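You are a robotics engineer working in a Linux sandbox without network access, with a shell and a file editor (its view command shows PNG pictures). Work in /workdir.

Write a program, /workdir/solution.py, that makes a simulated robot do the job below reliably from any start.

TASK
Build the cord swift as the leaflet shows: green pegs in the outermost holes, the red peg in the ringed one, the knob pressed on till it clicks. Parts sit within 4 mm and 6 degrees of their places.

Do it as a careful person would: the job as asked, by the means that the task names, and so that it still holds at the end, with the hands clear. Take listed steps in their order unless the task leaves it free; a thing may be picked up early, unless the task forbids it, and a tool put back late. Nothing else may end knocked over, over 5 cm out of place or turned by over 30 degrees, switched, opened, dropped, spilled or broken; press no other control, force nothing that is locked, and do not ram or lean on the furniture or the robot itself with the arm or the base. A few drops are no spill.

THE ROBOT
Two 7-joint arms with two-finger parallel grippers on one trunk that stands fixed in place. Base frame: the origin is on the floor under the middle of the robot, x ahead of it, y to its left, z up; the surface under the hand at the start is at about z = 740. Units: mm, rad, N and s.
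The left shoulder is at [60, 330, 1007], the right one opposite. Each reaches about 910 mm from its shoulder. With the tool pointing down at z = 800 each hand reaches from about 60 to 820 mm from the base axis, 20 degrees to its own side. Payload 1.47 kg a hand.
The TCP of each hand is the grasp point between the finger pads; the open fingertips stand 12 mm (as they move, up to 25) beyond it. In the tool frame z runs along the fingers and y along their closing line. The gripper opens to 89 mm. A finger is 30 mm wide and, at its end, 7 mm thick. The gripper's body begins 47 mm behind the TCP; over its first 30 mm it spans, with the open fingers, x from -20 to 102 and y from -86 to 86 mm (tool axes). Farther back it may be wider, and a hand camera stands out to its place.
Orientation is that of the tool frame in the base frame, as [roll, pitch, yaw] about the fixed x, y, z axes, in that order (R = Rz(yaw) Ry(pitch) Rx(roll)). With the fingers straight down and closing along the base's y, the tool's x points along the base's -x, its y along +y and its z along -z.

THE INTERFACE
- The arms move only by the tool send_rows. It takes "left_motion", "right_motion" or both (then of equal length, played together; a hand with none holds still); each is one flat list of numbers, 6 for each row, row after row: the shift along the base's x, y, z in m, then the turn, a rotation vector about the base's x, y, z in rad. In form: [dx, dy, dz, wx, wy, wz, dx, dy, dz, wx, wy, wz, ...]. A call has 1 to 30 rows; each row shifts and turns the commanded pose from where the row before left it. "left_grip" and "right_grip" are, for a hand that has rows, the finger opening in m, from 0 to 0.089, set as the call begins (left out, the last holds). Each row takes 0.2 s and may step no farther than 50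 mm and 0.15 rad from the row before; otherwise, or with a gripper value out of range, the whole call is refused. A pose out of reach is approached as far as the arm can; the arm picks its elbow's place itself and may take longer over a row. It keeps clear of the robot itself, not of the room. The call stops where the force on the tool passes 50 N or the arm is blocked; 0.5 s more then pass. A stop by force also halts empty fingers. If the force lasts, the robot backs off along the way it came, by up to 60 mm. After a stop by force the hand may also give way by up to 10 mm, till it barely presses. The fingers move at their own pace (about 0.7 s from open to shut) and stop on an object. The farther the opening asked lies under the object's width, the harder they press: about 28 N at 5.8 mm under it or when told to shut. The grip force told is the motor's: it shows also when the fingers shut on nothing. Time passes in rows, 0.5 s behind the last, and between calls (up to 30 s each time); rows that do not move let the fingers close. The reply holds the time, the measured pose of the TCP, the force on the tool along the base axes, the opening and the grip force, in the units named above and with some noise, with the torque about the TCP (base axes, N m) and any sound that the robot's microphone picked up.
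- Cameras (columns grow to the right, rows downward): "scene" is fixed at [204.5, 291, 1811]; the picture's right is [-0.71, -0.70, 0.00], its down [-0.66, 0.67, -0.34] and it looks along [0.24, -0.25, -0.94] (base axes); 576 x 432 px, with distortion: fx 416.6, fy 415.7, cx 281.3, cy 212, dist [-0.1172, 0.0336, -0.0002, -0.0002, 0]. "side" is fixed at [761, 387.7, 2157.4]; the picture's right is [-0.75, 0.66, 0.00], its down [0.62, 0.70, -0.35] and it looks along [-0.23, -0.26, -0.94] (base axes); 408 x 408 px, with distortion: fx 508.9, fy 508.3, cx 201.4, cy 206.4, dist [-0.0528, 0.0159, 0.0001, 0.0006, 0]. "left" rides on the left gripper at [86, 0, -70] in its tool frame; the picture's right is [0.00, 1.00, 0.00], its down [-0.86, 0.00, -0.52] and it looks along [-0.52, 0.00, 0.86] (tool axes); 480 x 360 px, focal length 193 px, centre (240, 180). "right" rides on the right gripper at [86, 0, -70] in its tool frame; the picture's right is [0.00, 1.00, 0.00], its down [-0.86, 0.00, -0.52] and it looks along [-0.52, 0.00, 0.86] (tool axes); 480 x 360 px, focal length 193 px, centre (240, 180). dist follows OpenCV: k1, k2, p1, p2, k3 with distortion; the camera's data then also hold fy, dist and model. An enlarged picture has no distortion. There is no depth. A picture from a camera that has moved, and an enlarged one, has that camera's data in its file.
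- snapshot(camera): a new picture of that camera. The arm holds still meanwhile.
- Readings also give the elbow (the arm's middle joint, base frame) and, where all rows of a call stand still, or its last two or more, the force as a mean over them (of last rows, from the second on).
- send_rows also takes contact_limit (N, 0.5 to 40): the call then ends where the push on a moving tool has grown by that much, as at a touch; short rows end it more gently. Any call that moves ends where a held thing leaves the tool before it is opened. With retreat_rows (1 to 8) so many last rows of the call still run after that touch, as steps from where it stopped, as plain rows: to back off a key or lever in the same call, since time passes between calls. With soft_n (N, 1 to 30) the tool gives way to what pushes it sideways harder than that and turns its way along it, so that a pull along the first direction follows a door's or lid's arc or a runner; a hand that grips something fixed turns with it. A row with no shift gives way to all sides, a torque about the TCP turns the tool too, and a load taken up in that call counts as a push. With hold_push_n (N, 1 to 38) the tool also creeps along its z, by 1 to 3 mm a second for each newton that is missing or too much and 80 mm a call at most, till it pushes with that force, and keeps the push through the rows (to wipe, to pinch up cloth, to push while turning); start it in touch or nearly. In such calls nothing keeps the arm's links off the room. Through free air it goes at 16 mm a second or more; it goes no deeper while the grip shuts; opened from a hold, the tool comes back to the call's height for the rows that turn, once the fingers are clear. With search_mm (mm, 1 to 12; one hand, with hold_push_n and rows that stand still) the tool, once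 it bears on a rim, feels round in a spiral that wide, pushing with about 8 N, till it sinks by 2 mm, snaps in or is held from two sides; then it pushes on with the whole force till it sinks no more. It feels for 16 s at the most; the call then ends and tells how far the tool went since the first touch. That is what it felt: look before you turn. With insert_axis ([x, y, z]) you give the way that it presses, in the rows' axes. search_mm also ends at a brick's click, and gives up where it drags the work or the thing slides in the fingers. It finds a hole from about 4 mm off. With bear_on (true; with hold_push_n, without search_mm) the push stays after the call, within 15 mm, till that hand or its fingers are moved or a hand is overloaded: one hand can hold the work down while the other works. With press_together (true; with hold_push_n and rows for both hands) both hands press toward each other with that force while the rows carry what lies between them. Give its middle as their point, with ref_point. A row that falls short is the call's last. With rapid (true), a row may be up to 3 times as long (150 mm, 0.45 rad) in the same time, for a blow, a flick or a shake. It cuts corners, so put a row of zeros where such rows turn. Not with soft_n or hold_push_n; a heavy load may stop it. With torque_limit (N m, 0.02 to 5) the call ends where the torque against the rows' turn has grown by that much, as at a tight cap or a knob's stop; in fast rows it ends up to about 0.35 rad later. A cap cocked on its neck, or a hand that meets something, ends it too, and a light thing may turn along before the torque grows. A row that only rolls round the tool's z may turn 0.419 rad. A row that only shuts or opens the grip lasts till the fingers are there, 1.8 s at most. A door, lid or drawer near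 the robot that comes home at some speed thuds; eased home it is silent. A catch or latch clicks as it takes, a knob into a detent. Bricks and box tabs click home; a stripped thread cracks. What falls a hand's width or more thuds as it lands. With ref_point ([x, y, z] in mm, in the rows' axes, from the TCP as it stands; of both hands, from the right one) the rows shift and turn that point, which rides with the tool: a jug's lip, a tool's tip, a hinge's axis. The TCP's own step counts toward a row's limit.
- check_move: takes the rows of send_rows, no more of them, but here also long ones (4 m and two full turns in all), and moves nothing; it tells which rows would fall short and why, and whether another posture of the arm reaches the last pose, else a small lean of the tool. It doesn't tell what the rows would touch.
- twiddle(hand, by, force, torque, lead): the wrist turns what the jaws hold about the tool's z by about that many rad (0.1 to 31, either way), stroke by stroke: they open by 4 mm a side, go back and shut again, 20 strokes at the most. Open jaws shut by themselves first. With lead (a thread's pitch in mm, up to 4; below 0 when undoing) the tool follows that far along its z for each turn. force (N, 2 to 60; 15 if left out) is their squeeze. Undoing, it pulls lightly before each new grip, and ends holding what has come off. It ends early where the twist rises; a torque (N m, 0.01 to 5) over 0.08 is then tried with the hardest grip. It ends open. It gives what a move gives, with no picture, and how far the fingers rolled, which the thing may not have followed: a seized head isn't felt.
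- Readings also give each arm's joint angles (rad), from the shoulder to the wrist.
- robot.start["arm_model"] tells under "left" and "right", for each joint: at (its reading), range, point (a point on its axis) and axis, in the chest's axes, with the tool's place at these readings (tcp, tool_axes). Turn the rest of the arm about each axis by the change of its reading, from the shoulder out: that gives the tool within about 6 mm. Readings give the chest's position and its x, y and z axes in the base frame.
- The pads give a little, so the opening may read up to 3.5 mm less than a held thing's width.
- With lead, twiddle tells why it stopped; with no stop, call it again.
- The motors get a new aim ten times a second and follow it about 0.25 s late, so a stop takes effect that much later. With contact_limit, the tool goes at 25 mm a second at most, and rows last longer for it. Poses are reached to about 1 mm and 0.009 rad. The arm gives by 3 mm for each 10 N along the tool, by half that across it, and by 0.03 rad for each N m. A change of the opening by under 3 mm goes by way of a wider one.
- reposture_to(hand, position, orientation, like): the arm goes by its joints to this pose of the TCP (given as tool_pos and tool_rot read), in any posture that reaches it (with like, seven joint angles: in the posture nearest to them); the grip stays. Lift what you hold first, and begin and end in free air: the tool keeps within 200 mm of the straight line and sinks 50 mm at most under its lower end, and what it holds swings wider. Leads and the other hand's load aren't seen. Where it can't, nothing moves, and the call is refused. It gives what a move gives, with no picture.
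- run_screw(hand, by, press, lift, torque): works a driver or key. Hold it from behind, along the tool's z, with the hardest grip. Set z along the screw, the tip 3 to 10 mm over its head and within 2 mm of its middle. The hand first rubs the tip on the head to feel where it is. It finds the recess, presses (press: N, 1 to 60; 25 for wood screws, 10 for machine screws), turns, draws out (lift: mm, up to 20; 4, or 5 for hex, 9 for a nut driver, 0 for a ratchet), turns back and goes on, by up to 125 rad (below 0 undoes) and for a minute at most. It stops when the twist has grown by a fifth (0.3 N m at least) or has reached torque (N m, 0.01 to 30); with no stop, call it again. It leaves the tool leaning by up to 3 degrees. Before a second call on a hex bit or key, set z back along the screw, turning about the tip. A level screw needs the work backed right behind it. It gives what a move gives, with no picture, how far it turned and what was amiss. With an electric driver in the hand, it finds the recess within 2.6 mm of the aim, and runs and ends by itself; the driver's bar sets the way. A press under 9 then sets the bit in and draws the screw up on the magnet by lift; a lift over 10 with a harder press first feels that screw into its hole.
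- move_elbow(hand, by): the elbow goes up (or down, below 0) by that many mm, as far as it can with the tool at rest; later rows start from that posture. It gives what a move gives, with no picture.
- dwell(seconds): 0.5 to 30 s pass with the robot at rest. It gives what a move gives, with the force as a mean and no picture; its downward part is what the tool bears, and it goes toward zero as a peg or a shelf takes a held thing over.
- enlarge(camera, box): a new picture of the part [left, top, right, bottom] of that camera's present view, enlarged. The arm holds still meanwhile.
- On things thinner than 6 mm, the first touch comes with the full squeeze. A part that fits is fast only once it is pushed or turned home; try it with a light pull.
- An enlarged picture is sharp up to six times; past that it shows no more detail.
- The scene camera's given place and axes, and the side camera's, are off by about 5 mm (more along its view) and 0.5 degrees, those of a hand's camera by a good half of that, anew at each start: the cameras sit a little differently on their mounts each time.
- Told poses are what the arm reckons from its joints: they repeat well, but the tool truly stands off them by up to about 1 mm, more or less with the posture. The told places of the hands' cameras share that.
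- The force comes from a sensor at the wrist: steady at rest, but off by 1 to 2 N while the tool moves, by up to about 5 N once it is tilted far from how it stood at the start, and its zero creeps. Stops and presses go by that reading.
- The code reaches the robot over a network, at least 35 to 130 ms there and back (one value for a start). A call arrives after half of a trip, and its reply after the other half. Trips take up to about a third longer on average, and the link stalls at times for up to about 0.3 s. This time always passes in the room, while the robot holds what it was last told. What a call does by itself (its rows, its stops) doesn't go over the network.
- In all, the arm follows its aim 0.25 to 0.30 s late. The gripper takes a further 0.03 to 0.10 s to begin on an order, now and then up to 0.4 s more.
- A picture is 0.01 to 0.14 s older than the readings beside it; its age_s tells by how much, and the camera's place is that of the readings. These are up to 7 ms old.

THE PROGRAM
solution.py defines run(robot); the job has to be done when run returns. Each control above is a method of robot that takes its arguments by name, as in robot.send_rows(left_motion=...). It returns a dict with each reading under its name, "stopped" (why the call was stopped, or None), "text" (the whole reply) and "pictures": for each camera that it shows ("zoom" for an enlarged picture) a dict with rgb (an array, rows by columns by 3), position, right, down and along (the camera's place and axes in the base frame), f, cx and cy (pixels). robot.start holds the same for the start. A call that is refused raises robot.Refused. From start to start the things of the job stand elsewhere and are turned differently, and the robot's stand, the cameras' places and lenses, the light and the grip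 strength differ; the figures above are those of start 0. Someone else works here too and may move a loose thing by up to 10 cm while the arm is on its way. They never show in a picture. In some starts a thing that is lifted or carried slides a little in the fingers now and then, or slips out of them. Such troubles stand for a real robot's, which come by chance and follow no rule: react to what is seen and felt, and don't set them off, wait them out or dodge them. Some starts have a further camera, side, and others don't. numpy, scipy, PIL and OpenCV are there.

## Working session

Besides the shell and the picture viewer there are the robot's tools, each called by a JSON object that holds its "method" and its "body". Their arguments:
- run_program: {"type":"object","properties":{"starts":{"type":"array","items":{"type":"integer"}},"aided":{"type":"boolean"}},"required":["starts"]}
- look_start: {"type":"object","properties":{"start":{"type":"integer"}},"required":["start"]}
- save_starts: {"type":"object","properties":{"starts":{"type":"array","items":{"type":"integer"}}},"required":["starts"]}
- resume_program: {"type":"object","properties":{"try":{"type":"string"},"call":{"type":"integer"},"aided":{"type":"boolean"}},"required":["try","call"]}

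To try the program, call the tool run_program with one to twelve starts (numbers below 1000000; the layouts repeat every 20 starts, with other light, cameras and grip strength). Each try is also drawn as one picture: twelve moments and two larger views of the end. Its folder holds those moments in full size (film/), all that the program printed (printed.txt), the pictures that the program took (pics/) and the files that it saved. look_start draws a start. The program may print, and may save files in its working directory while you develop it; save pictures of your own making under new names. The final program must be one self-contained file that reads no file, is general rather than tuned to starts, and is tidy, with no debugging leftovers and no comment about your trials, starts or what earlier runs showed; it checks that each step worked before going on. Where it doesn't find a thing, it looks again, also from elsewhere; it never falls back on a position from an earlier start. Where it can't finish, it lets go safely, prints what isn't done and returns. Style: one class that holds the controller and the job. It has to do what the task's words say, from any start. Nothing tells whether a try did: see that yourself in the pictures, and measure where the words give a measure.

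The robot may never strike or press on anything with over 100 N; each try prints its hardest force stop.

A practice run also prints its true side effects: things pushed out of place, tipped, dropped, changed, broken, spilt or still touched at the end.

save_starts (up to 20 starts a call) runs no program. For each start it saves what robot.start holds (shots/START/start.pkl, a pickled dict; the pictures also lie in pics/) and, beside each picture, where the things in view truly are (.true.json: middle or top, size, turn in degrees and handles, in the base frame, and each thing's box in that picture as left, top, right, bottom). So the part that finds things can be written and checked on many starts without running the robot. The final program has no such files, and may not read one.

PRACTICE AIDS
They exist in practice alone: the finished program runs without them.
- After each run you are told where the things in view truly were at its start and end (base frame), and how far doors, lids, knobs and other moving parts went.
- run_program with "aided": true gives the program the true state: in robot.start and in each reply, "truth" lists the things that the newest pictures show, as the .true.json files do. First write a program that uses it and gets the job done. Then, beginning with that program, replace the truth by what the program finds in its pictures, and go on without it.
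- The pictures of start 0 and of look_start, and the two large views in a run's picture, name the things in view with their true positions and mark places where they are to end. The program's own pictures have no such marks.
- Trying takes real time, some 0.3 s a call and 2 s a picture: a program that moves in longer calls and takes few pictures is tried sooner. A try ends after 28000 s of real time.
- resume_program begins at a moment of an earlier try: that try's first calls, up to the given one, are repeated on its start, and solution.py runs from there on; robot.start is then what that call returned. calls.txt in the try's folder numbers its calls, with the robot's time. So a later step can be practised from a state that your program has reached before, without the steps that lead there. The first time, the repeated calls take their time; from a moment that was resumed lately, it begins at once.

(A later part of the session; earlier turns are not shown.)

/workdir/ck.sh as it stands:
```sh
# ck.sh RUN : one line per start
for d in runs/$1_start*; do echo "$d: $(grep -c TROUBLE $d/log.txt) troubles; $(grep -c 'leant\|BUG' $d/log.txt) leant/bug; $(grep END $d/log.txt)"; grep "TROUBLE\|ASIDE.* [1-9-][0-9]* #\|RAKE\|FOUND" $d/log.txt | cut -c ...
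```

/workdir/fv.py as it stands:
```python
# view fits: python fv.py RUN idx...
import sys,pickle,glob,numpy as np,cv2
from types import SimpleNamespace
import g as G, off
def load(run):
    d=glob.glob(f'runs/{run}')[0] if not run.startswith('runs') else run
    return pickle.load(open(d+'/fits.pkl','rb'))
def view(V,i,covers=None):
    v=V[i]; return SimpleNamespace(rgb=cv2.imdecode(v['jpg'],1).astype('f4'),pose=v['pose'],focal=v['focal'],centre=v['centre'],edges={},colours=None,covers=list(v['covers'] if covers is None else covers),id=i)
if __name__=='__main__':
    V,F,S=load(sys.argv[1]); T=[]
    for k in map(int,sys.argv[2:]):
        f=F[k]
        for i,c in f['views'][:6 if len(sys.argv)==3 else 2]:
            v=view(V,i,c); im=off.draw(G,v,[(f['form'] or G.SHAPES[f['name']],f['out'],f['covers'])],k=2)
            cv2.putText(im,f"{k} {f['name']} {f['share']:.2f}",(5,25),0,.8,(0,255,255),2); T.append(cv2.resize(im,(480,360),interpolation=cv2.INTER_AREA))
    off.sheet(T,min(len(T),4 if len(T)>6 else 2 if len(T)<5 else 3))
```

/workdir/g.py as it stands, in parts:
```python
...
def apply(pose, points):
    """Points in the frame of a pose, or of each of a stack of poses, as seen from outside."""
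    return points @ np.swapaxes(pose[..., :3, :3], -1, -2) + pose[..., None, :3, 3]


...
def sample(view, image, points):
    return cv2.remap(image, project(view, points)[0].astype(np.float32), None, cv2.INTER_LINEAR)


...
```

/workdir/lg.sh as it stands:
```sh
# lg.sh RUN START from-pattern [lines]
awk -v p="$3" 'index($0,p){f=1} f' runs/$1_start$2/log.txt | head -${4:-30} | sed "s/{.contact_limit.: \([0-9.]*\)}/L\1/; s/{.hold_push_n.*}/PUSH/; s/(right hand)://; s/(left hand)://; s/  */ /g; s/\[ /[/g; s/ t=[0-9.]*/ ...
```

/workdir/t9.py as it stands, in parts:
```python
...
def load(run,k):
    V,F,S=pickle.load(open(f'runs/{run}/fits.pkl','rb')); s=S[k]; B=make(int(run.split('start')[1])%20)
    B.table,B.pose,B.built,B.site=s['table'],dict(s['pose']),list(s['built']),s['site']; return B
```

{"method": "run_program", "body": {"starts": [612,613,614,615,616,617,618,619,601,609], "aided": true}}

```text
start 612: the program ran to its end; ended at 751 s after 540 calls; force stops 0; side effects: none; picture: runs/035_start612/film.png
truly, at the start (base frame, mm): pale swift foot middle [522.0, 152.0, 754.0], turned 92.0 degrees; dark swift foot middle [610.0, 330.0, 754.0], turned 0.0 degrees; white spacer middle [417.0, 89.0, 750.0], turned -102.0 degrees; pale swift arm middle [610.0, 458.0, 750.0], turned 1.0 degrees; dark swift arm middle [581.0, -135.0, 750.0], turned 175.0 degrees; long green peg middle [554.0, -222.0, 803.0], turned -100.0 degrees; long green peg middle [602.0, -230.0, 803.0], turned -100.0 degrees; long green peg middle [696.0, -247.0, 803.0], turned -100.0 degrees; long green peg middle [743.0, -256.0, 803.0], turned -100.0 degrees; short red peg middle [649.0, -239.0, 778.0], turned -100.0 degrees; brass collar middle [629.0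, 34.0, 745.0], turned 20.0 degrees; steel axle middle [790.0, -264.0, 792.0], turned -100.0 degrees; yellow ball knob middle [755.0, 74.0, 754.0], turned 109.0 degrees; peg block middle [672.0, -243.0, 754.0], turned -10.0 degrees
truly, at the end (base frame, mm): pale swift foot middle [548.0, 57.0, 754.0], turned 30.0 degrees; dark swift foot middle [548.0, 57.0, 754.0], turned -60.0 degrees; white spacer middle [548.0, 57.0, 778.0], turned -116.0 degrees; pale swift arm middle [548.0, 57.0, 798.0], turned 30.0 degrees; dark swift arm middle [548.0, 57.0, 798.0], turned 119.0 degrees; long green peg middle [686.0, 137.0, 849.0], turned -7.0 degrees; long green peg middle [409.0, -23.0, 849.0], turned -46.0 degrees; long green peg middle [469.0, 196.0, 849.0], turned 6.0 degrees; long green peg middle [626.0, -83.0, 849.0], turned -75.0 degrees; short red peg middle [508.0, 126.0, 824.0], turned -29.0 degrees; brass collar middle [548.0, 57.0, 813.0], turned -31.0 degrees; steel axle middle [548.0, 57.0, 787.0], turned -27.0 degrees; yellow ball knob middle [548.0, 57.0, 833.0], turned 33.0 degrees
Trouble: the collar has slipped (injected)
Trouble: the green peg 4 has slipped (injected)
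The swift is built.

start 613: the program ran to its end; ended at 680 s after 513 calls; force stops 0; side effects: none; picture: runs/035_start613/film.png
truly, at the start (base frame, mm): pale swift foot middle [514.0, 204.0, 754.0], turned 93.0 degrees; dark swift foot middle [400.0, 237.0, 754.0], turned -88.0 degrees; white spacer middle [592.0, 195.0, 750.0], turned -148.0 degrees; pale swift arm middle [571.0, 453.0, 750.0], turned -13.0 degrees; dark swift arm middle [565.0, -140.0, 750.0], turned -5.0 degrees; long green peg middle [556.0, -248.0, 803.0], turned -88.0 degrees; long green peg middle [604.0, -246.0, 803.0], turned -88.0 degrees; long green peg middle [700.0, -244.0, 803.0], turned -88.0 degrees; long green peg middle [748.0, -243.0, 803.0], turned -88.0 degrees; short red peg middle [652.0, -245.0, 778.0], turned -88.0 degrees; brass collar middle [717.0, 213.0, 745.0], turned -122.0 degrees; steel axle middle [796.0, -241.0, 792.0], turned -88.0 degrees; yellow ball knob middle [467.0, -30.0, 754.0], turned 128.0 degrees; battery charger middle [687.0, -670.0, 1103.0], turned -90.0 degrees; battery pack middle [700.0, -670.0, 1148.0], turned -90.0 degrees; left unit top drawer middle [653.0, -915.0, 936.0], slid to 0.0 (shut 0.0, open 420.0)
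truly, at the end (base frame, mm): pale swift foot middle [497.0, 40.0, 754.0], turned -150.0 degrees; dark swift foot middle [497.0, 40.0, 754.0], turned -60.0 degrees; white spacer middle [497.0, 40.0, 778.0], turned -177.0 degrees; pale swift arm middle [497.0, 41.0, 798.0], turned 30.0 degrees; dark swift arm middle [497.0, 41.0, 798.0], turned -59.0 degrees; long green peg middle [636.0, 121.0, 849.0], turned 42.0 degrees; long green peg middle [359.0, -40.0, 849.0], turned -116.0 degrees; long green peg middle [579.0, -97.0, 849.0], turned -65.0 degrees; long green peg middle [416.0, 179.0, 849.0], turned -25.0 degrees; short red peg middle [538.0, -28.0, 824.0], turned -51.0 degrees; brass collar middle [497.0, 41.0, 813.0], turned -124.0 degrees; steel axle middle [497.0, 40.0, 787.0], turned -115.0 degrees; yellow ball knob middle [497.0, 41.0, 833.0], turned 170.0 degrees
truly, parts that move: left unit top drawer slides from 0 (shut) to 420 (open) mm: 0 at the start, 0 to 0 on the way, 0 at the end
Trouble: the green peg 1 has slipped (injected)
The swift is built.

start 614: the program ran to its end; ended at 758 s after 547 calls; force stops 0; side effects: none; picture: runs/035_start614/film.png
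truly, at the start (base frame, mm): pale swift foot middle [582.0, 16.0, 754.0], turned -39.0 degrees; dark swift foot middle [542.0, 312.0, 754.0], turned 0.0 degrees; white spacer middle [412.0, 75.0, 750.0], turned 165.0 degrees; pale swift arm middle [497.0, 454.0, 750.0], turned -7.0 degrees; dark swift arm middle [485.0, -134.0, 750.0], turned 2.0 degrees; long green peg middle [484.0, -233.0, 803.0], turned -85.0 degrees; long green peg middle [531.0, -229.0, 803.0], turned -85.0 degrees; long green peg middle [627.0, -220.0, 803.0], turned -85.0 degrees; long green peg middle [675.0, -216.0, 803.0], turned -85.0 degrees; short red peg middle [579.0, -225.0, 778.0], turned -85.0 degrees; brass collar middle [520.0, 234.0, 745.0], turned 62.0 degrees; steel axle middle [723.0, -212.0, 792.0], turned -85.0 degrees; yellow ball knob middle [490.0, -354.0, 754.0], turned -170.0 degrees; peg block middle [603.0, -222.0, 754.0], turned 5.0 degrees; cord swift leaflet middle [844.0, 55.0, 873.0], turned -90.0 degrees
truly, at the end (base frame, mm): pale swift foot middle [442.0, 43.0, 754.0], turned 30.0 degrees; dark swift foot middle [442.0, 43.0, 754.0], turned -60.0 degrees; white spacer middle [442.0, 43.0, 778.0], turned 135.0 degrees; pale swift arm middle [442.0, 43.0, 798.0], turned 30.0 degrees; dark swift arm middle [441.0, 43.0, 798.0], turned 121.0 degrees; long green peg middle [580.0, 124.0, 849.0], turned -45.0 degrees; long green peg middle [304.0, -38.0, 849.0], turned -45.0 degrees; long green peg middle [360.0, 180.0, 849.0], turned 32.0 degrees; long green peg middle [523.0, -95.0, 849.0], turned -132.0 degrees; short red peg middle [401.0, 112.0, 824.0], turned 46.0 degrees; brass collar middle [441.0, 43.0, 813.0], turned 0.0 degrees; steel axle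 middle [442.0, 43.0, 787.0], turned -173.0 degrees; yellow ball knob middle [442.0, 43.0, 833.0], turned 175.0 degrees
Trouble: the axle has slipped (injected)
Trouble: the red peg has slipped (injected)
The swift is built.

start 615: the program ran to its end; ended at 1006 s after 727 calls; force stops 0; side effects: none; picture: runs/035_start615/film.png
truly, at the start (base frame, mm): pale swift foot middle [532.0, 136.0, 754.0], turned 98.0 degrees; dark swift foot middle [369.0, 241.0, 754.0], turned -65.0 degrees; white spacer middle [392.0, -120.0, 750.0], turned 166.0 degrees; pale swift arm middle [514.0, 453.0, 750.0], turned -165.0 degrees; dark swift arm middle [485.0, -223.0, 750.0], turned -179.0 degrees; long green peg middle [407.0, -315.0, 803.0], turned -88.0 degrees; long green peg middle [455.0, -313.0, 803.0], turned -88.0 degrees; long green peg middle [551.0, -310.0, 803.0], turned -88.0 degrees; long green peg middle [599.0, -308.0, 803.0], turned -88.0 degrees; short red peg middle [503.0, -312.0, 778.0], turned -88.0 degrees; brass collar middle [519.0, -119.0, 745.0], turned 77.0 degrees; steel axle middle [647.0, -306.0, 792.0], turned -88.0 degrees; yellow ball knob middle [432.0, 39.0, 754.0], turned -56.0 degrees; peg block middle [527.0, -311.0, 754.0], turned 2.0 degrees
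truly, at the end (base frame, mm): pale swift foot middle [489.0, 48.0, 754.0], turned 60.0 degrees; dark swift foot middle [488.0, 47.0, 754.0], turned -30.0 degrees; white spacer middle [488.0, 47.0, 778.0], turned -147.0 degrees; pale swift arm middle [489.0, 47.0, 798.0], turned 60.0 degrees; dark swift arm middle [488.0, 47.0, 798.0], turned 150.0 degrees; long green peg middle [409.0, -92.0, 849.0], turned -63.0 degrees; long green peg middle [568.0, 186.0, 849.0], turned -87.0 degrees; long green peg middle [350.0, 126.0, 849.0], turned -32.0 degrees; long green peg middle [627.0, -32.0, 849.0], turned -61.0 degrees; short red peg middle [419.0, 86.0, 824.0], turned -176.0 degrees; brass collar middle [488.0, 47.0, 813.0], turned 63.0 degrees; steel axle middle [488.0, 47.0, 787.0], turned -147.0 degrees; yellow ball knob middle [488.0, 47.0, 833.0], turned -56.0 degrees
Trouble: the axle has slipped (injected)
Trouble: the red peg has slipped (injected)
The swift is built.

start 616: the program ran to its end; ended at 706 s after 520 calls; force stops 0; side effects: none; picture: runs/035_start616/film.png
truly, at the start (base frame, mm): pale swift foot middle [561.0, -217.0, 754.0], turned 176.0 degrees; dark swift foot middle [578.0, -26.0, 754.0], turned 79.0 degrees; white spacer middle [555.0, 390.0, 750.0], turned 59.0 degrees; pale swift arm middle [553.0, 217.0, 750.0], turned 180.0 degrees; dark swift arm middle [576.0, -323.0, 750.0], turned -5.0 degrees; long green peg middle [518.0, -410.0, 803.0], turned -88.0 degrees; long green peg middle [566.0, -408.0, 803.0], turned -88.0 degrees; long green peg middle [662.0, -405.0, 803.0], turned -88.0 degrees; long green peg middle [710.0, -403.0, 803.0], turned -88.0 degrees; short red peg middle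 [614.0, -407.0, 778.0], turned -88.0 degrees; brass collar middle [674.0, -48.0, 745.0], turned -178.0 degrees; steel axle middle [757.0, -402.0, 792.0], turned -88.0 degrees; yellow ball knob middle [361.0, -442.0, 754.0], turned 13.0 degrees; peg block middle [638.0, -406.0, 754.0], turned 2.0 degrees; battery charger middle [687.0, -820.0, 1103.0], turned -90.0 degrees
truly, at the end (base frame, mm): pale swift foot middle [497.0, -8.0, 754.0], turned -105.0 degrees; dark swift foot middle [497.0, -8.0, 754.0], turned -15.0 degrees; white spacer middle [497.0, -8.0, 778.0], turned 86.0 degrees; pale swift arm middle [497.0, -7.0, 798.0], turned 75.0 degrees; dark swift arm middle [497.0, -7.0, 798.0], turned -15.0 degrees; long green peg middle [455.0, -162.0, 849.0], turned -26.0 degrees; long green peg middle [539.0, 147.0, 849.0], turned -16.0 degrees; long green peg middle [651.0, -49.0, 849.0], turned -69.0 degrees; long green peg middle [342.0, 34.0, 849.0], turned -117.0 degrees; short red peg middle [574.0, -28.0, 824.0], turned -86.0 degrees; brass collar middle [497.0, -7.0, 813.0], turned 178.0 degrees; steel axle middle [497.0, -8.0, 787.0], turned -85.0 degrees; yellow ball knob middle [497.0, -7.0, 833.0], turned 44.0 degrees
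Trouble: the axle has slipped (injected)
The swift is built.

start 617: the program ran to its end; ended at 1040 s after 727 calls; force stops 0; side effects: none; picture: runs/035_start617/film.png
truly, at the start (base frame, mm): pale swift foot middle [609.0, 90.0, 754.0], turned -132.0 degrees; dark swift foot middle [759.0, 58.0, 754.0], turned -92.0 degrees; white spacer middle [447.0, 141.0, 750.0], turned -177.0 degrees; pale swift arm middle [611.0, 309.0, 750.0], turned -11.0 degrees; dark swift arm middle [577.0, -127.0, 750.0], turned -1.0 degrees; long green peg middle [595.0, -296.0, 803.0], turned -83.0 degrees; long green peg middle [642.0, -290.0, 803.0], turned -83.0 degrees; long green peg middle [738.0, -279.0, 803.0], turned -83.0 degrees; long green peg middle [785.0, -273.0, 803.0], turned -83.0 degrees; short red peg middle [690.0, -284.0, 778.0], turned -83.0 degrees; brass collar middle [499.0, -296.0, 745.0], turned 85.0 degrees; steel axle middle [833.0, -267.0, 792.0], turned -83.0 degrees; yellow ball knob middle [693.0, -188.0, 754.0], turned 107.0 degrees; peg block middle [714.0, -281.0, 754.0], turned 7.0 degrees
truly, at the end (base frame, mm): pale swift foot middle [546.0, 49.0, 754.0], turned -180.0 degrees; dark swift foot middle [546.0, 49.0, 754.0], turned -90.0 degrees; white spacer middle [546.0, 48.0, 778.0], turned 81.0 degrees; pale swift arm middle [547.0, 48.0, 798.0], turned 2.0 degrees; dark swift arm middle [547.0, 48.0, 798.0], turned 92.0 degrees; long green peg middle [707.0, 52.0, 849.0], turned 27.0 degrees; long green peg middle [387.0, 43.0, 849.0], turned -47.0 degrees; long green peg middle [542.0, 208.0, 849.0], turned -32.0 degrees; long green peg middle [551.0, -112.0, 849.0], turned -32.0 degrees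; short red peg middle [544.0, 128.0, 824.0], turned 7.0 degrees; brass collar middle [547.0, 47.0, 813.0], turned 119.0 degrees; steel axle middle [546.0, 48.0, 787.0], turned 12.0 degrees; yellow ball knob middle [547.0, 47.0, 833.0], turned 123.0 degrees
Trouble: the pale foot is not where it was
Trouble: the spacer has slipped (injected)
Trouble: the pale arm has slipped out of the fingers
Trouble: the red peg does not go into its place
The swift is built.

start 618: the program ran to its end; ended at 1519 s after 1150 calls; force stops 0; side effects: none; picture: runs/035_start618/film.png
truly, at the start (base frame, mm): pale swift foot middle [651.0, 62.0, 754.0], turned 179.0 degrees; dark swift foot middle [689.0, 354.0, 754.0], turned 16.0 degrees; white spacer middle [660.0, 246.0, 750.0], turned -121.0 degrees; pale swift arm middle [643.0, 452.0, 750.0], turned -177.0 degrees; dark swift arm middle [633.0, -25.0, 750.0], turned -5.0 degrees; long green peg middle [434.0, -180.0, 803.0], turned -108.0 degrees; long green peg middle [480.0, -194.0, 803.0], turned -108.0 degrees; long green peg middle [571.0, -223.0, 803.0], turned -108.0 degrees; long green peg middle [617.0, -238.0, 803.0], turned -108.0 degrees; short red peg middle [525.0, -209.0, 778.0], turned -108.0 degrees; brass collar middle [521.0, 357.0, 745.0], turned 80.0 degrees; steel axle middle [663.0, -252.0, 792.0], turned -108.0 degrees; yellow ball knob middle [714.0, 126.0, 754.0], turned -145.0 degrees; peg block middle [548.0, -216.0, 754.0], turned -18.0 degrees
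truly, at the end (base frame, mm): pale swift foot middle [547.0, 52.0, 754.0], turned 165.0 degrees; dark swift foot middle [547.0, 52.0, 754.0], turned -105.0 degrees; white spacer middle [546.0, 52.0, 778.0], turned -122.0 degrees; pale swift arm middle [546.0, 52.0, 798.0], turned 165.0 degrees; dark swift arm middle [546.0, 52.0, 798.0], turned 76.0 degrees; long green peg middle [701.0, 11.0, 849.0], turned -58.0 degrees; long green peg middle [391.0, 93.0, 849.0], turned -57.0 degrees; long green peg middle [586.0, 207.0, 849.0], turned -19.0 degrees; long green peg middle [506.0, -103.0, 849.0], turned -93.0 degrees; short red peg middle [566.0, 129.0, 824.0], turned 115.0 degrees; brass collar middle [546.0, 51.0, 813.0], turned 20.0 degrees; steel axle middle [547.0, 52.0, 787.0], turned -58.0 degrees; yellow ball knob middle [546.0, 52.0, 833.0], turned -175.0 degrees
Trouble: the dark arm has slipped (injected)
Trouble: the collar has slipped (injected)
Trouble: the red peg has slipped (injected)
Trouble: the red peg lies out of the fingers' reach
Trouble: the red peg lies out of the fingers' reach
Trouble: the red peg lies out of the fingers' reach
Trouble: the red peg lies out of the fingers' reach
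Trouble: the red peg was not found
Trouble: the red peg lies out of the fingers' reach
The swift is built.

start 619: the program ran to its end; ended at 600 s after 440 calls; force stops 0; side effects: none; picture: runs/035_start619/film.png
truly, at the start (base frame, mm): pale swift foot middle [454.0, 45.0, 754.0], turned -89.0 degrees; dark swift foot middle [391.0, 127.0, 754.0], turned 92.0 degrees; white spacer middle [307.0, 84.0, 750.0], turned 50.0 degrees; pale swift arm middle [514.0, 441.0, 750.0], turned 165.0 degrees; dark swift arm middle [481.0, -173.0, 750.0], turned 3.0 degrees; long green peg middle [401.0, -290.0, 803.0], turned -100.0 degrees; long green peg middle [449.0, -298.0, 803.0], turned -100.0 degrees; long green peg middle [543.0, -314.0, 803.0], turned -100.0 degrees; long green peg middle [591.0, -322.0, 803.0], turned -100.0 degrees; short red peg middle [496.0, -306.0, 778.0], turned -100.0 degrees; brass collar middle [560.0, 56.0, 745.0], turned 108.0 degrees; steel axle middle [638.0, -330.0, 792.0], turned -100.0 degrees; yellow ball knob middle [523.0, -2.0, 754.0], turned -70.0 degrees; peg block middle [520.0, -310.0, 754.0], turned -10.0 degrees; cord swift leaflet middle [722.0, 133.0, 873.0], turned -91.0 degrees
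truly, at the end (base frame, mm): pale swift foot middle [377.0, -90.0, 754.0], turned 150.0 degrees; dark swift foot middle [377.0, -90.0, 754.0], turned 60.0 degrees; white spacer middle [377.0, -89.0, 778.0], turned 50.0 degrees; pale swift arm middle [377.0, -89.0, 798.0], turned 149.0 degrees; dark swift arm middle [377.0, -89.0, 798.0], turned 59.0 degrees; long green peg middle [515.0, -170.0, 849.0], turned -78.0 degrees; long green peg middle [239.0, -8.0, 849.0], turned -26.0 degrees; long green peg middle [459.0, 48.0, 849.0], turned -34.0 degrees; long green peg middle [295.0, -227.0, 849.0], turned -94.0 degrees; short red peg middle [418.0, -20.0, 824.0], turned -107.0 degrees; brass collar middle [377.0, -89.0, 813.0], turned 97.0 degrees; steel axle middle [377.0, -90.0, 787.0], turned -72.0 degrees; yellow ball knob middle [377.0, -89.0, 833.0], turned -99.0 degrees
The swift is built.

start 601: the program ran to its end; ended at 895 s after 620 calls; force stops 0; side effects: none; picture: runs/035_start601/film.png
truly, at the start (base frame, mm): pale swift foot middle [706.0, -16.0, 754.0], turned -176.0 degrees; dark swift foot middle [598.0, 224.0, 754.0], turned 6.0 degrees; white spacer middle [746.0, 125.0, 750.0], turned 178.0 degrees; pale swift arm middle [720.0, 392.0, 750.0], turned -22.0 degrees; dark swift arm middle [655.0, -146.0, 750.0], turned -10.0 degrees; long green peg middle [484.0, -255.0, 803.0], turned -107.0 degrees; long green peg middle [530.0, -269.0, 803.0], turned -107.0 degrees; long green peg middle [622.0, -298.0, 803.0], turned -107.0 degrees; long green peg middle [668.0, -312.0, 803.0], turned -107.0 degrees; short red peg middle [576.0, -283.0, 778.0], turned -107.0 degrees; brass collar middle [522.0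, 146.0, 745.0], turned -67.0 degrees; steel axle middle [714.0, -326.0, 792.0], turned -107.0 degrees; yellow ball knob middle [627.0, 53.0, 754.0], turned -49.0 degrees
truly, at the end (base frame, mm): pale swift foot middle [597.0, -91.0, 754.0], turned 120.0 degrees; dark swift foot middle [597.0, -91.0, 754.0], turned 30.0 degrees; white spacer middle [598.0, -92.0, 778.0], turned 169.0 degrees; pale swift arm middle [598.0, -92.0, 798.0], turned -60.0 degrees; dark swift arm middle [598.0, -92.0, 798.0], turned 29.0 degrees; long green peg middle [677.0, -231.0, 849.0], turned -68.0 degrees; long green peg middle [518.0, 47.0, 849.0], turned -75.0 degrees; long green peg middle [738.0, -14.0, 849.0], turned -176.0 degrees; long green peg middle [458.0, -170.0, 849.0], turned -137.0 degrees; short red peg middle [668.0, -53.0, 824.0], turned -51.0 degrees; brass collar middle [598.0, -91.0, 813.0], turned -95.0 degrees; steel axle middle [598.0, -91.0, 787.0], turned -64.0 degrees; yellow ball knob middle [598.0, -92.0, 833.0], turned -90.0 degrees
Trouble: the spacer has slipped (injected)
Trouble: the knob has slipped (injected)
Trouble: the red peg has slipped (injected)
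The swift is built.

start 609: the program ran to its end; ended at 976 s after 620 calls; force stops 0; side effects: none; picture: runs/035_start609/film.png
truly, at the start (base frame, mm): pale swift foot middle [570.0, -126.0, 754.0], turned -162.0 degrees; dark swift foot middle [652.0, 261.0, 754.0], turned -6.0 degrees; white spacer middle [634.0, 48.0, 750.0], turned -66.0 degrees; pale swift arm middle [525.0, 393.0, 750.0], turned -15.0 degrees; dark swift arm middle [580.0, -233.0, 750.0], turned 3.0 degrees; long green peg middle [462.0, -310.0, 803.0], turned -108.0 degrees; long green peg middle [508.0, -325.0, 803.0], turned -108.0 degrees; long green peg middle [599.0, -355.0, 803.0], turned -108.0 degrees; long green peg middle [644.0, -370.0, 803.0], turned -108.0 degrees; short red peg middle [553.0, -340.0, 778.0], turned -108.0 degrees; brass collar middle [561.0, 89.0, 745.0], turned -77.0 degrees; steel axle middle [690.0, -385.0, 792.0], turned -108.0 degrees; yellow ball knob middle [418.0, 60.0, 754.0], turned 80.0 degrees; peg block middle [576.0, -347.0, 754.0], turned -18.0 degrees
truly, at the end (base frame, mm): pale swift foot middle [515.0, -39.0, 754.0], turned -180.0 degrees; dark swift foot middle [516.0, -39.0, 754.0], turned -90.0 degrees; white spacer middle [516.0, -39.0, 778.0], turned -81.0 degrees; pale swift arm middle [516.0, -39.0, 798.0], turned 1.0 degrees; dark swift arm middle [516.0, -39.0, 798.0], turned -90.0 degrees; long green peg middle [676.0, -37.0, 849.0], turned -59.0 degrees; long green peg middle [356.0, -41.0, 849.0], turned -48.0 degrees; long green peg middle [517.0, -199.0, 849.0], turned -73.0 degrees; long green peg middle [515.0, 121.0, 849.0], turned -78.0 degrees; short red peg middle [517.0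, -119.0, 824.0], turned -67.0 degrees; brass collar middle [516.0, -39.0, 813.0], turned 59.0 degrees; steel axle middle [516.0, -39.0, 787.0], turned -69.0 degrees; yellow ball knob middle [516.0, -39.0, 833.0], turned 50.0 degrees
Trouble: the collar has slipped (injected)
Trouble: the dark arm has slipped (injected)
The swift is built.
```

```bash
cd /workdir; mkdir -p old/v8; cp part*.py old/v8/; sh ck.sh 035 0; sh lg.sh 035 617 "TAKE red peg" 60 150 | grep -v "TEXT"
```

```text
runs/035_start601: 3 troubles; 0 leant/bug; END 13 1245 152 894.7 wallgap 220 MB 470
runs/035_start609: 2 troubles; 0 leant/bug; END 13 1453 301 976.3 wallgap 185 MB 483
runs/035_start612: 2 troubles; 0 leant/bug; END 13 1110 155 750.9 wallgap 271 MB 458
runs/035_start613: 1 troubles; 0 leant/bug; END 13 988 94 679.6 wallgap 264 MB 450
runs/035_start614: 2 troubles; 0 leant/bug; END 13 1102 117 758.0 wallgap 271 MB 458
runs/035_start615: 2 troubles; 0 leant/bug; END 13 1470 241 1006.3 wallgap 223 MB 495
runs/035_start616: 1 troubles; 0 leant/bug; END 13 1041 96 705.9 wallgap 125 MB 451
runs/035_start617: 4 troubles; 0 leant/bug; END 13 1574 296 1039.7 wallgap 238 MB 488
runs/035_start618: 9 troubles; 0 leant/bug; END 13 2129 360 1518.6 wallgap 252 MB 563
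runs/035_start619: 0 troubles; 0 leant/bug; END 13 859 78 600.2 wallgap 229 MB 441
TAKE red peg #525 r p=[546.8 -116.8 963.3] F=[0.2 0.4 0.8] w26.5 cost 1.1 tilt 0.15 yaw 0.12 open 27.0 at [-1. 0. 60.]
 truth short red peg [690.0, -284.0, 778.0] -83.0 0 [748.0, 808.0]
 fit#170 red peg q=0.92 d=[-0.5 0.5 0. ] r=[-0. 0.9 0.3] mid=[689.3 -284.7 778. ] yaw=7.1 lean=1
 #534 r p=[689.6 -284.7 807.9] F=[-0.2 0.6 1.3] w14.0 e=[-0.4 0.2 0.9] 
LEAVE red peg #534 ('dark arm', 14)
 truth short red peg [546.0, 127.0, 880.0] -45.0 1 [850.0, 910.0]
 fit#171 red peg q=0.92 d=[0.1 0.1 -0.4] r=[0.2 0.1 0. ] mid=[546.2 126.6 879.9] yaw=45.4 lean=1
 fit#172 red peg q=0.94 d=[-0.1 0.1 -7.1] r=[0.2 0.1 -0. ] mid=[546.1 126.4 879.6] yaw=45.4 lean=1
 fit#173 red peg q=0.44 d=[-0.2 -0.1 -6.8] r=[0.1 -0. 0. ] mid=[545.9 126.5 872.4] yaw=45.4 lean=0
 fit#174 red peg q=0.38 d=[-0.2 -0.1 -8. ] r=[0.1 -0.1 0. ] mid=[545.8 126.4 866.5] yaw=45.4 lean=0
 fit#175 red peg q=0.26 d=[-0.3 -0.5 -5.9] r=[0.3 -0.2 0. ] mid=[545.2 126.7 857.5] yaw=45.4 lean=0
 fit#176 red peg q=0.37 d=[0.3 0. 5.1] r=[0.1 0.2 -0. ] mid=[546.3 127. 839.4] yaw=45.4 lean=0
 fit#177 red peg q=0.92 d=[-0.1 0.1 -0.1] r=[0.2 0.2 0. ] mid=[546.1 126.4 879.6] yaw=45.4 lean=1
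 fit#178 other q=0.74 d=[-0.9 -0.1 0. ] r=[0. 0. 0.] mid=[546.3 45. 798. ] yaw=90.6 lean=0
 fit#179 dark arm q=0.75 d=[-0.3 0.1 0. ] r=[0. 0. -0.1] mid=[546.1 44.7 798. ] yaw=90.5 lean=0
 #545 r p=[544.7 124.4 878.3] F=[-0.3 0.5 0.7] w14.0 L3.5 e=[-0.61 -0.4 -1.52] 
 #548 r p=[545.5 125. 869.3] F=[-0.1 0.7 1. ] w14.0 e=[0. -0.3 0.1] 
 #549 r p=[545.6 126.2 863.9] F=[-0.2 1. 1.8] w14.0 L2.5 e=[0.29 1.4 6.08] STOP row 5 
 #550 r p=[545.4 125.7 864.4] F=[-0.5 3.1 2.7] w14.0 e=[-0.2 -0.5 0.5] 
 #551 r p=[546.1 125.7 864.5] F=[-0.8 3.4 2.9] w14.0 e=[0.7 0. 0.1] 
 #552 r p=[545.7 125.7 864.4] F=[0.1 3.3 2.7] w14.0 e=[-0.4 0. -0.1] 
 #553 r p=[546. 125.7 864.9] F=[0. 3. 2.9] w14.0 e=[0.3 0. 0.5] 
 #554 r p=[545.4 125.6 863.7] F=[0. 1.7 3.1] w14.0 L2.5 e=[0.09 0.8 8.88] STOP row 4 
 truth short red peg [546.0, 125.0, 878.0] -45.0 0 [848.0, 908.0]
 fit#180 red peg q=1.00 d=[0.1 -0.1 -0.2] r=[0.1 0.1 0. ] mid=[545.6 124.8 878.2] yaw=45.3 lean=0
 fit#181 red peg q=1.00 d=[-0.1 -0. -6.9] r=[0.2 0.1 0. ] mid=[545.5 124.7 877.8] yaw=45.3 lean=0
 fit#182 red peg q=0.47 d=[-0.2 0.3 -6.2] r=[0.1 -0. -0. ] mid=[545.7 124.3 870.2] yaw=45.3 lean=0
 fit#183 red peg q=0.30 d=[-0.2 0.2 -6.7] r=[0. 0. -0.] mid=[545.7 124.4 863.6] yaw=45.3 lean=0
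 fit#184 red peg q=0.32 d=[-0.5 0.7 -5.7] r=[-0.3 -0.3 -0. ] mid=[545.8 123.6 855.7] yaw=45.3 lean=0
 fit#185 red peg q=0.27 d=[-0.2 1. -1.1] r=[-0.4 -0.1 -0. ] mid=[546.4 123.4 844.1] yaw=45.3 lean=0
 fit#186 red peg q=1.00 d=[-0.1 -0.1 -0.1] r=[0.1 0.2 0. ] mid=[545.6 124.7 878. ] yaw=45.3 lean=0
 fit#187 other q=0.77 d=[-0.3 0. 0. ] r=[0. 0. -0.2] mid=[546.1 44.5 798. ] yaw=90.2 lean=0
 fit#188 dark arm q=0.76 d=[-0. 0.1 0. ] r=[0. 0. -0.1] mid=[546. 44.5 798. ] yaw=90.2 lean=0
 #561 r p=[545.8 124.8 879.7] F=[-0.2 0.5 1.3] w14.0 L3.5 e=[0.09 0.21 -0.05] 
 #564 r p=[545.9 125. 869.5] F=[-0.3 0.6 1.1] w14.0 e=[0. 0. 0.2] 
 #565 r p=[545.8 125. 864.8] F=[-0.5 1.3 2.3] w14.0 L2.5 e=[0.09 0.41 7.05] STOP row 5 
 #566 r p=[545.8 124.5 865.7] F=[-0.1 3.1 3.1] w14.0 e=[0. -0.5 0.9] 
 #567 r p=[546.4 124.7 865.4] F=[0.2 3.1 2.9] w14.0 e=[0.6 0.2 -0.3] 
 #568 r p=[546. 124.6 865.2] F=[-0.1 2.7 3.2] w14.0 e=[-0.4 -0.1 -0.2] 
 #569 r p=[546.1 124.8 865.7] F=[0.5 3.3 3. ] w14.0 e=[0.1 0.2 0.5] 
 #570 r p=[546. 125.3 864.1] F=[-0.4 1.7 2.9] w14.0 L2.5 e=[0.29 0.71 9.35] STOP row 4 
 truth short red peg [546.0, 125.0, 878.0] -45.0 1 [848.0, 908.0]
 fit#189 red peg q=0.97 d=[0.1 0.2 0.2] r=[-0.1 0.1 -0. ] mid=[545.6 123.8 877.7] yaw=45.5 lean=0
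 fit#190 red peg q=0.95 d=[-0.1 0.2 -6.5] r=[-0. 0.1 -0. ] mid=[545.4 123.7 877.3] yaw=45.6 lean=0
 fit#191 red peg q=0.60 d=[-0.6 0.5 -7.1] r=[0.2 -0.1 -0. ] mid=[545.2 123. 871. ] yaw=45.6 lean=0
 fit#192 red peg q=0.33 d=[-0.3 0.5 -4.2] r=[0. -0.1 -0. ] mid=[545.5 123.2 861. ] yaw=45.6 lean=0
 fit#193 red peg q=0.31 d=[-0.3 -0.4 -6.7] r=[0.2 -0.2 0. ] mid=[544.7 123.9 856.6] yaw=45.5 lean=0
 fit#194 red peg q=0.33 d=[-0.3 -1. -5.6] r=[0.5 -0. 0. ] mid=[544.2 124.5 848.4] yaw=45.5 lean=0
 fit#195 red peg q=0.97 d=[0.1 0.2 0.1] r=[-0. 0.2 -0. ] mid=[545.6 123.9 877.8] yaw=45.6 lean=0
 fit#196 other q=0.77 d=[-0.3 -0.4 0. ] r=[0. 0. -0.] mid=[546.4 44.2 798. ] yaw=90.1 lean=0
 fit#197 dark arm q=0.76 d=[0. 0.1 0. ] r=[0. 0. -0.1] mid=[546.3 44.2 798. ] yaw=90.1 lean=0
 #577 r p=[546. 125.4 879.9] F=[-0.1 0.8 1.2] w14.0 L3.5 e=[0.03 0.96 0.05] 
 #580 r p=[545.4 124.9 869.2] F=[0. 0.5 0.8] w14.0 e=[0.1 0. 0.3] 
 #581 r p=[545.7 125.3 864.8] F=[-0.3 1.2 2.3] w14.0 L2.5 e=[-0.27 0.86 6.95] STOP row 5 
 #582 r p=[546.2 125.3 864.6] F=[-0.6 3.2 2.9] w14.0 e=[0.5 0. -0.2] 
 #583 r p=[546.3 125.1 864.6] F=[0.4 2.8 3.1] w14.0 e=[0.1 -0.2 0. ] 
 #584 r p=[546. 125.1 864.5] F=[-0.1 3.1 3.2] w14.0 e=[-0.3 0. -0.1] 
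 #585 r p=[546.5 124.8 865.2] F=[0.2 2.7 2.5] w14.0 e=[0.5 -0.3 0.7] 
 #586 r p=[545.3 125.2 864.1] F=[0.1 3.1 2.8] w14.0 L2.5 e=[-0.67 0.76 9.25] STOP row 4 
TROUBLE RuntimeError('the red peg does not go into its place') #587
```

```bash
cd /workdir; sh lg.sh 035 618 "INJECT drop red" 400 150 | grep -v "TEXT\|fit#\|hunt\|presence green\|missing\|SURVEY" | head -70
```

```text
INJECT drop red peg #511 r p=[525. -209.3 975.9] F=[-0.4 -0.1 -0.2] w13.9
TROUBLE RuntimeError('the red peg has slipped (injected)') #513
SEARCH red peg #532 snap 5
 presence red peg 0.27 829
 presence red peg 0.33 800
 presence red peg 0.94 829
 truth short red peg [545.0, -231.0, 775.0] -101.0 90 [767.0, 783.0]
 FOUND red peg [524.13 -226.32 747. ] [-0.95 0.3 -0. ] 90
ASIDE red peg 90 #610
RAKE red peg #610
TROUBLE RuntimeError("the red peg lies out of the fingers' reach") #610
SEARCH red peg #628 snap 7
 presence red peg 1.0 829
 truth short red peg [545.0, -231.0, 775.0] -101.0 90 [767.0, 783.0]
 FOUND red peg [541.59 -232.04 747. ] [-0.95 0.3 -0. ] 90
ASIDE red peg 90 #654
RAKE red peg #654
TROUBLE RuntimeError("the red peg lies out of the fingers' reach") #654
SEARCH red peg #672 snap 9
 presence red peg 0.67 829
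 truth short red peg [545.0, -231.0, 775.0] -101.0 90 [767.0, 783.0]
 FOUND red peg [543.16 -233.17 747. ] [-0.94 0.35 -0. ] 90
ASIDE red peg 90 #698
RAKE red peg #698
TROUBLE RuntimeError("the red peg lies out of the fingers' reach") #698
SEARCH red peg #716 snap 11
 presence red peg 0.35 829
 presence red peg 1.0 829
 truth short red peg [545.0, -231.0, 775.0] -101.0 90 [767.0, 783.0]
 FOUND red peg [521.19 -224.88 747. ] [-0.96 0.26 -0. ] 90
ASIDE red peg 90 #768
RAKE red peg #768
TROUBLE RuntimeError("the red peg lies out of the fingers' reach") #768
SEARCH red peg #786 snap 13
 presence red peg 0.42 829
 presence red peg 0.34 829
 presence red peg 0.47 829
 presence red peg 0.58 829
 truth short red peg [545.0, -231.0, 775.0] -101.0 90 [767.0, 783.0]
 NOTFOUND red peg
TROUBLE RuntimeError('the red peg was not found') #890
SEARCH red peg #908 snap 15
 presence red peg 0.77 829
 truth short red peg [545.0, -231.0, 775.0] -101.0 90 [767.0, 783.0]
 FOUND red peg [545.21 -233.74 747. ] [-0.94 0.35 -0. ] 90
ASIDE red peg 90 #934
RAKE red peg #934
TROUBLE RuntimeError("the red peg lies out of the fingers' reach") #934
SEARCH red peg #952 snap 17
 presence red peg 0.0 829
 presence red peg 0.97 829
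 truth short red peg [545.0, -231.0, 775.0] -101.0 90 [767.0, 783.0]
 FOUND red peg [545.93 -229.93 777.13] [-0.97 0.25 -0.07] 94
ASIDE red peg 90 #1004
TAKE red peg #1004 r p=[370.6 -314.4 1219.3] F=[-0.3 0.7 -0.5] w88.7 cost 9.4 tilt 0.07 yaw -0.26 open 27.0 at [-18. -0. 41.]
 truth short red peg [545.0, -231.0, 775.0] -101.0 90 [767.0, 783.0]
 #1012 r p=[533.8 -227.4 795.2] F=[-0.3 0.4 -0.2] w13.6 e=[0.1 0.1 0.1] 
LEAVE red peg #1012 ()
 truth short red peg [644.0, -113.0, 785.0] -51.0 86 [774.0, 795.0]
 #1019 r p=[639.4 -121. 777.9] F=[-0.2 0.7 -0.3] w13.6 L3.5 e=[0.56 -0.46 0.29] 
 #1022 r p=[638.2 -119.6 767.2] F=[-0.3 0.9 -0.7] w13.6 L3.5 e=[-0.64 0.94 4.59] STOP row 2 
SEARCH red peg #1044 snap 19
 presence red peg 0.99 709
 truth short red peg [644.0, -110.0, 747.0] -30.0 90 [739.0, 755.0]
 FOUND red peg [645.21 -108.97 747. ] [-0.5 -0.86 -0. ] 90
TAKE red peg #1070 r p=[369.5 -315.3 1219.3] F=[-0.3 0.8 0. ] w88.4 cost 13.7 tilt 0.80 yaw 1.04 open 27.0 at [-21. -0. 61.]
 truth short red peg [644.0, -110.0, 747.0] -30.0 90 [739.0, 755.0]
 #1078 r p=[629. -135.7 768.4] F=[-0.7 1.2 0.8] w27.2 L4 e=[0.15 0.51 0.15] STOP row 2 
 #1079 r p=[629.1 -136. 768.5] F=[-0.6 1. -0.3] w13.6 e=[0.1 -0.3 0.1] 
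LEAVE red peg #1079 ('dark arm', 14)
```

```bash
cd /workdir; sh lg.sh 035 617 "TAKE green peg 3" 40 130 | grep "other\|dark arm\|TAKE\|truth"; python3 fv.py 035_start617 178 179; cat t8.py | head -40
```

```text
TAKE green peg 3 #465 r p=[385. 44.6 958.7] F=[0.1 0.9 0.6] w27.7 cost 2.9 tilt 0.30 yaw 0.12 open 27.0 at [-1. 0. 108.]
 truth long green peg [738.0, -279.0, 803.0] -83.0 0 [748.0, 858.0]
LEAVE green peg 3 #475 ('dark arm', 14)
 truth long green peg [545.0, 205.0, 903.0] -17.0 0 [848.0, 958.0]
 fit#156 other q=0.85 d=[0.6 1.8 0. ] r=[-0. 0. -0.4] mid=[544.3 45.8 798. ] yaw=89.8 lean=0
 fit#157 dark arm q=0.89 d=[0.1 -0.7 0. ] r=[0. 0. 0.3] mid=[545. 45.9 798. ] yaw=90.1 lean=0
 truth long green peg [545.0, 207.0, 849.0] -31.0 0 [794.0, 904.0]
TAKE green peg 4 #496 r p=[544.3 204.9 962. ] F=[0.3 0.8 0.4] w26.9 cost 1.2 tilt 0.30 yaw 0.12 open 27.0 at [-1. 0. 108.]
 truth long green peg [785.0, -273.0, 803.0] -83.0 0 [748.0, 858.0]
LEAVE green peg 4 #506 ('dark arm', 14)
 truth long green peg [545.0, -114.0, 903.0] -34.0 1 [848.0, 958.0]
 fit#167 other q=0.84 d=[-0.1 -1. -0. ] r=[0. -0. 0.5] mid=[546. 45.7 798. ] yaw=90.6 lean=0
 fit#168 dark arm q=0.86 d=[0.2 -0.1 0. ] r=[0. 0. -0.] mid=[546.1 46. 798. ] yaw=90.5 lean=0
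# dry run of righting
from t7 import *
import sys
class D2(Dry):
    def find_again(s,n,h):
        f=SHAPES[n]; p=s.pose[n]; s.park(h)
        if f.is_round: s.pose[n]=rested(f,p)
        else: s.pose[n]=rested(f,p@f.middle@frame(turn=(-.3*np.sign(p[2,1]),0,0))@inv(f.middle))
        s.out+=f'->{np.degrees(lean(s.pose[n])):.0f}'
    def grab(s,n,g):
        s.robot.obj=g.width; s.robot.tag=n; s.out+=f" {n[0]}{n.split()[-1][:2]}:{g.hand[0]}{g.cost:.0f}"; return SwiftBuilder.grab(s,n,g)
import t7; t7.Dry=D2
rng=np.random.default_rng(1)
for n in map(int,sys.argv[1:]) if __name__=="__main__" else ():
  for name,a in (('knob',3.0),('knob',1.3),('pale foot',np.pi),('dark arm',np.pi),('pale arm',-QUARTER),('collar',QUARTER),('spacer',QUARTER)):
    B=make(n); f=SHAPES[name]; B.choose_site(); t=time.time()
    B.pose[name]=B.pose[name]@upright(yaw=rng.uniform(0,6.3)*f.is_round)@tipped(f,a)
    try:
        for _ in range(6):
            if tipping(f,B.pose[name]): B.put_aside(name)
        print(n,name,B.out,f'{time.time()-t:.0f}s',report(B),flush=True)
    except RuntimeError as e: print(n,name,B.out,'FAIL',e,f'{time.time()-t:.0f}s',flush=True)
```

View /workdir/v/a.png

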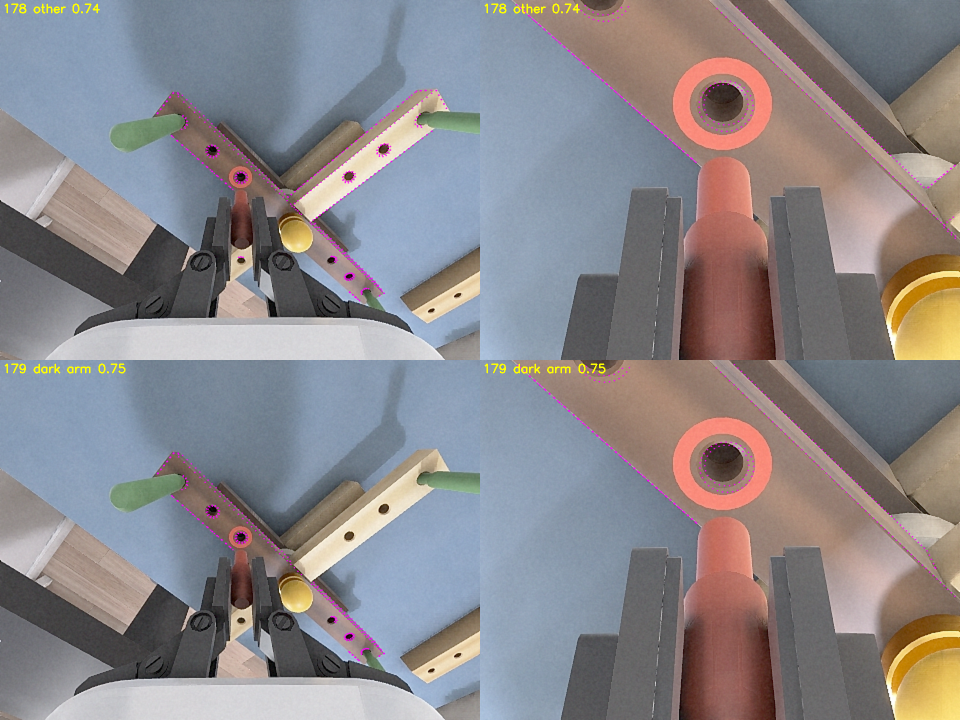

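```bash
cd /workdir; cat > q24.py <<'EOF'
import sys,pickle,numpy as np,fv,cv2
from g import *
for run,k in (('035_start617',179),('034_start1001',None),('035_start619',None)):
    V,F,S=fv.load(run)
    if k is None: k=max(i for i,f in enumerate(F) if f['name']=='dark arm')
    f=F[k]; v=fv.view(V,*f['views'][1]); g=np.arange(-20,20,.1)
    P=np.dstack([*np.meshgrid(80+g,g),np.full((len(g),)*2,20.)]); im=sample(v,v.rgb,apply(f['out'],P))
    m=np.uint8(im[...,0]/im[...,1]>np.percentile(im[...,0]/im[...,1],90)*.9); m&=im[...,0]>np.percentile(im[...,0],88)*.8
    cs,_=cv2.findContours(m,cv2.RETR_LIST,cv2.CHAIN_APPROX_NONE)
    for c in sorted(cs,key=cv2.contourArea)[-2:]:
        e=cv2.fitEllipse(c); print(run,np.round(np.array(e[0])*.1-20,2),np.round(np.array(e[1])*.05,2))
EOF
python3 q24.py
```

```text
/workdir/q24.py:8: RuntimeWarning: invalid value encountered in divide
  m=np.uint8(im[...,0]/im[...,1]>np.percentile(im[...,0]/im[...,1],90)*.9); m&=im[...,0]>np.percentile(im[...,0],88)*.8
```

```bash
cd /workdir; sed -i 's/im=sample(v,v.rgb,apply(f\[.out.\],P))/im=sample(v,v.rgb,apply(f["out"],P))+1/' q24.py; python3 q24.py
```

```text
035_start617 [1.27 0.23] [8.29 8.33]
035_start617 [1.27 0.21] [11.77 11.77]
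034_start1001 [ 0.35 -0.28] [8.09 8.19]
034_start1001 [ 0.19 -0.3 ] [11.67 11.75]
035_start619 [0.21 0.3 ] [7.72 7.89]
035_start619 [0.23 0.26] [12.01 12.17]
```

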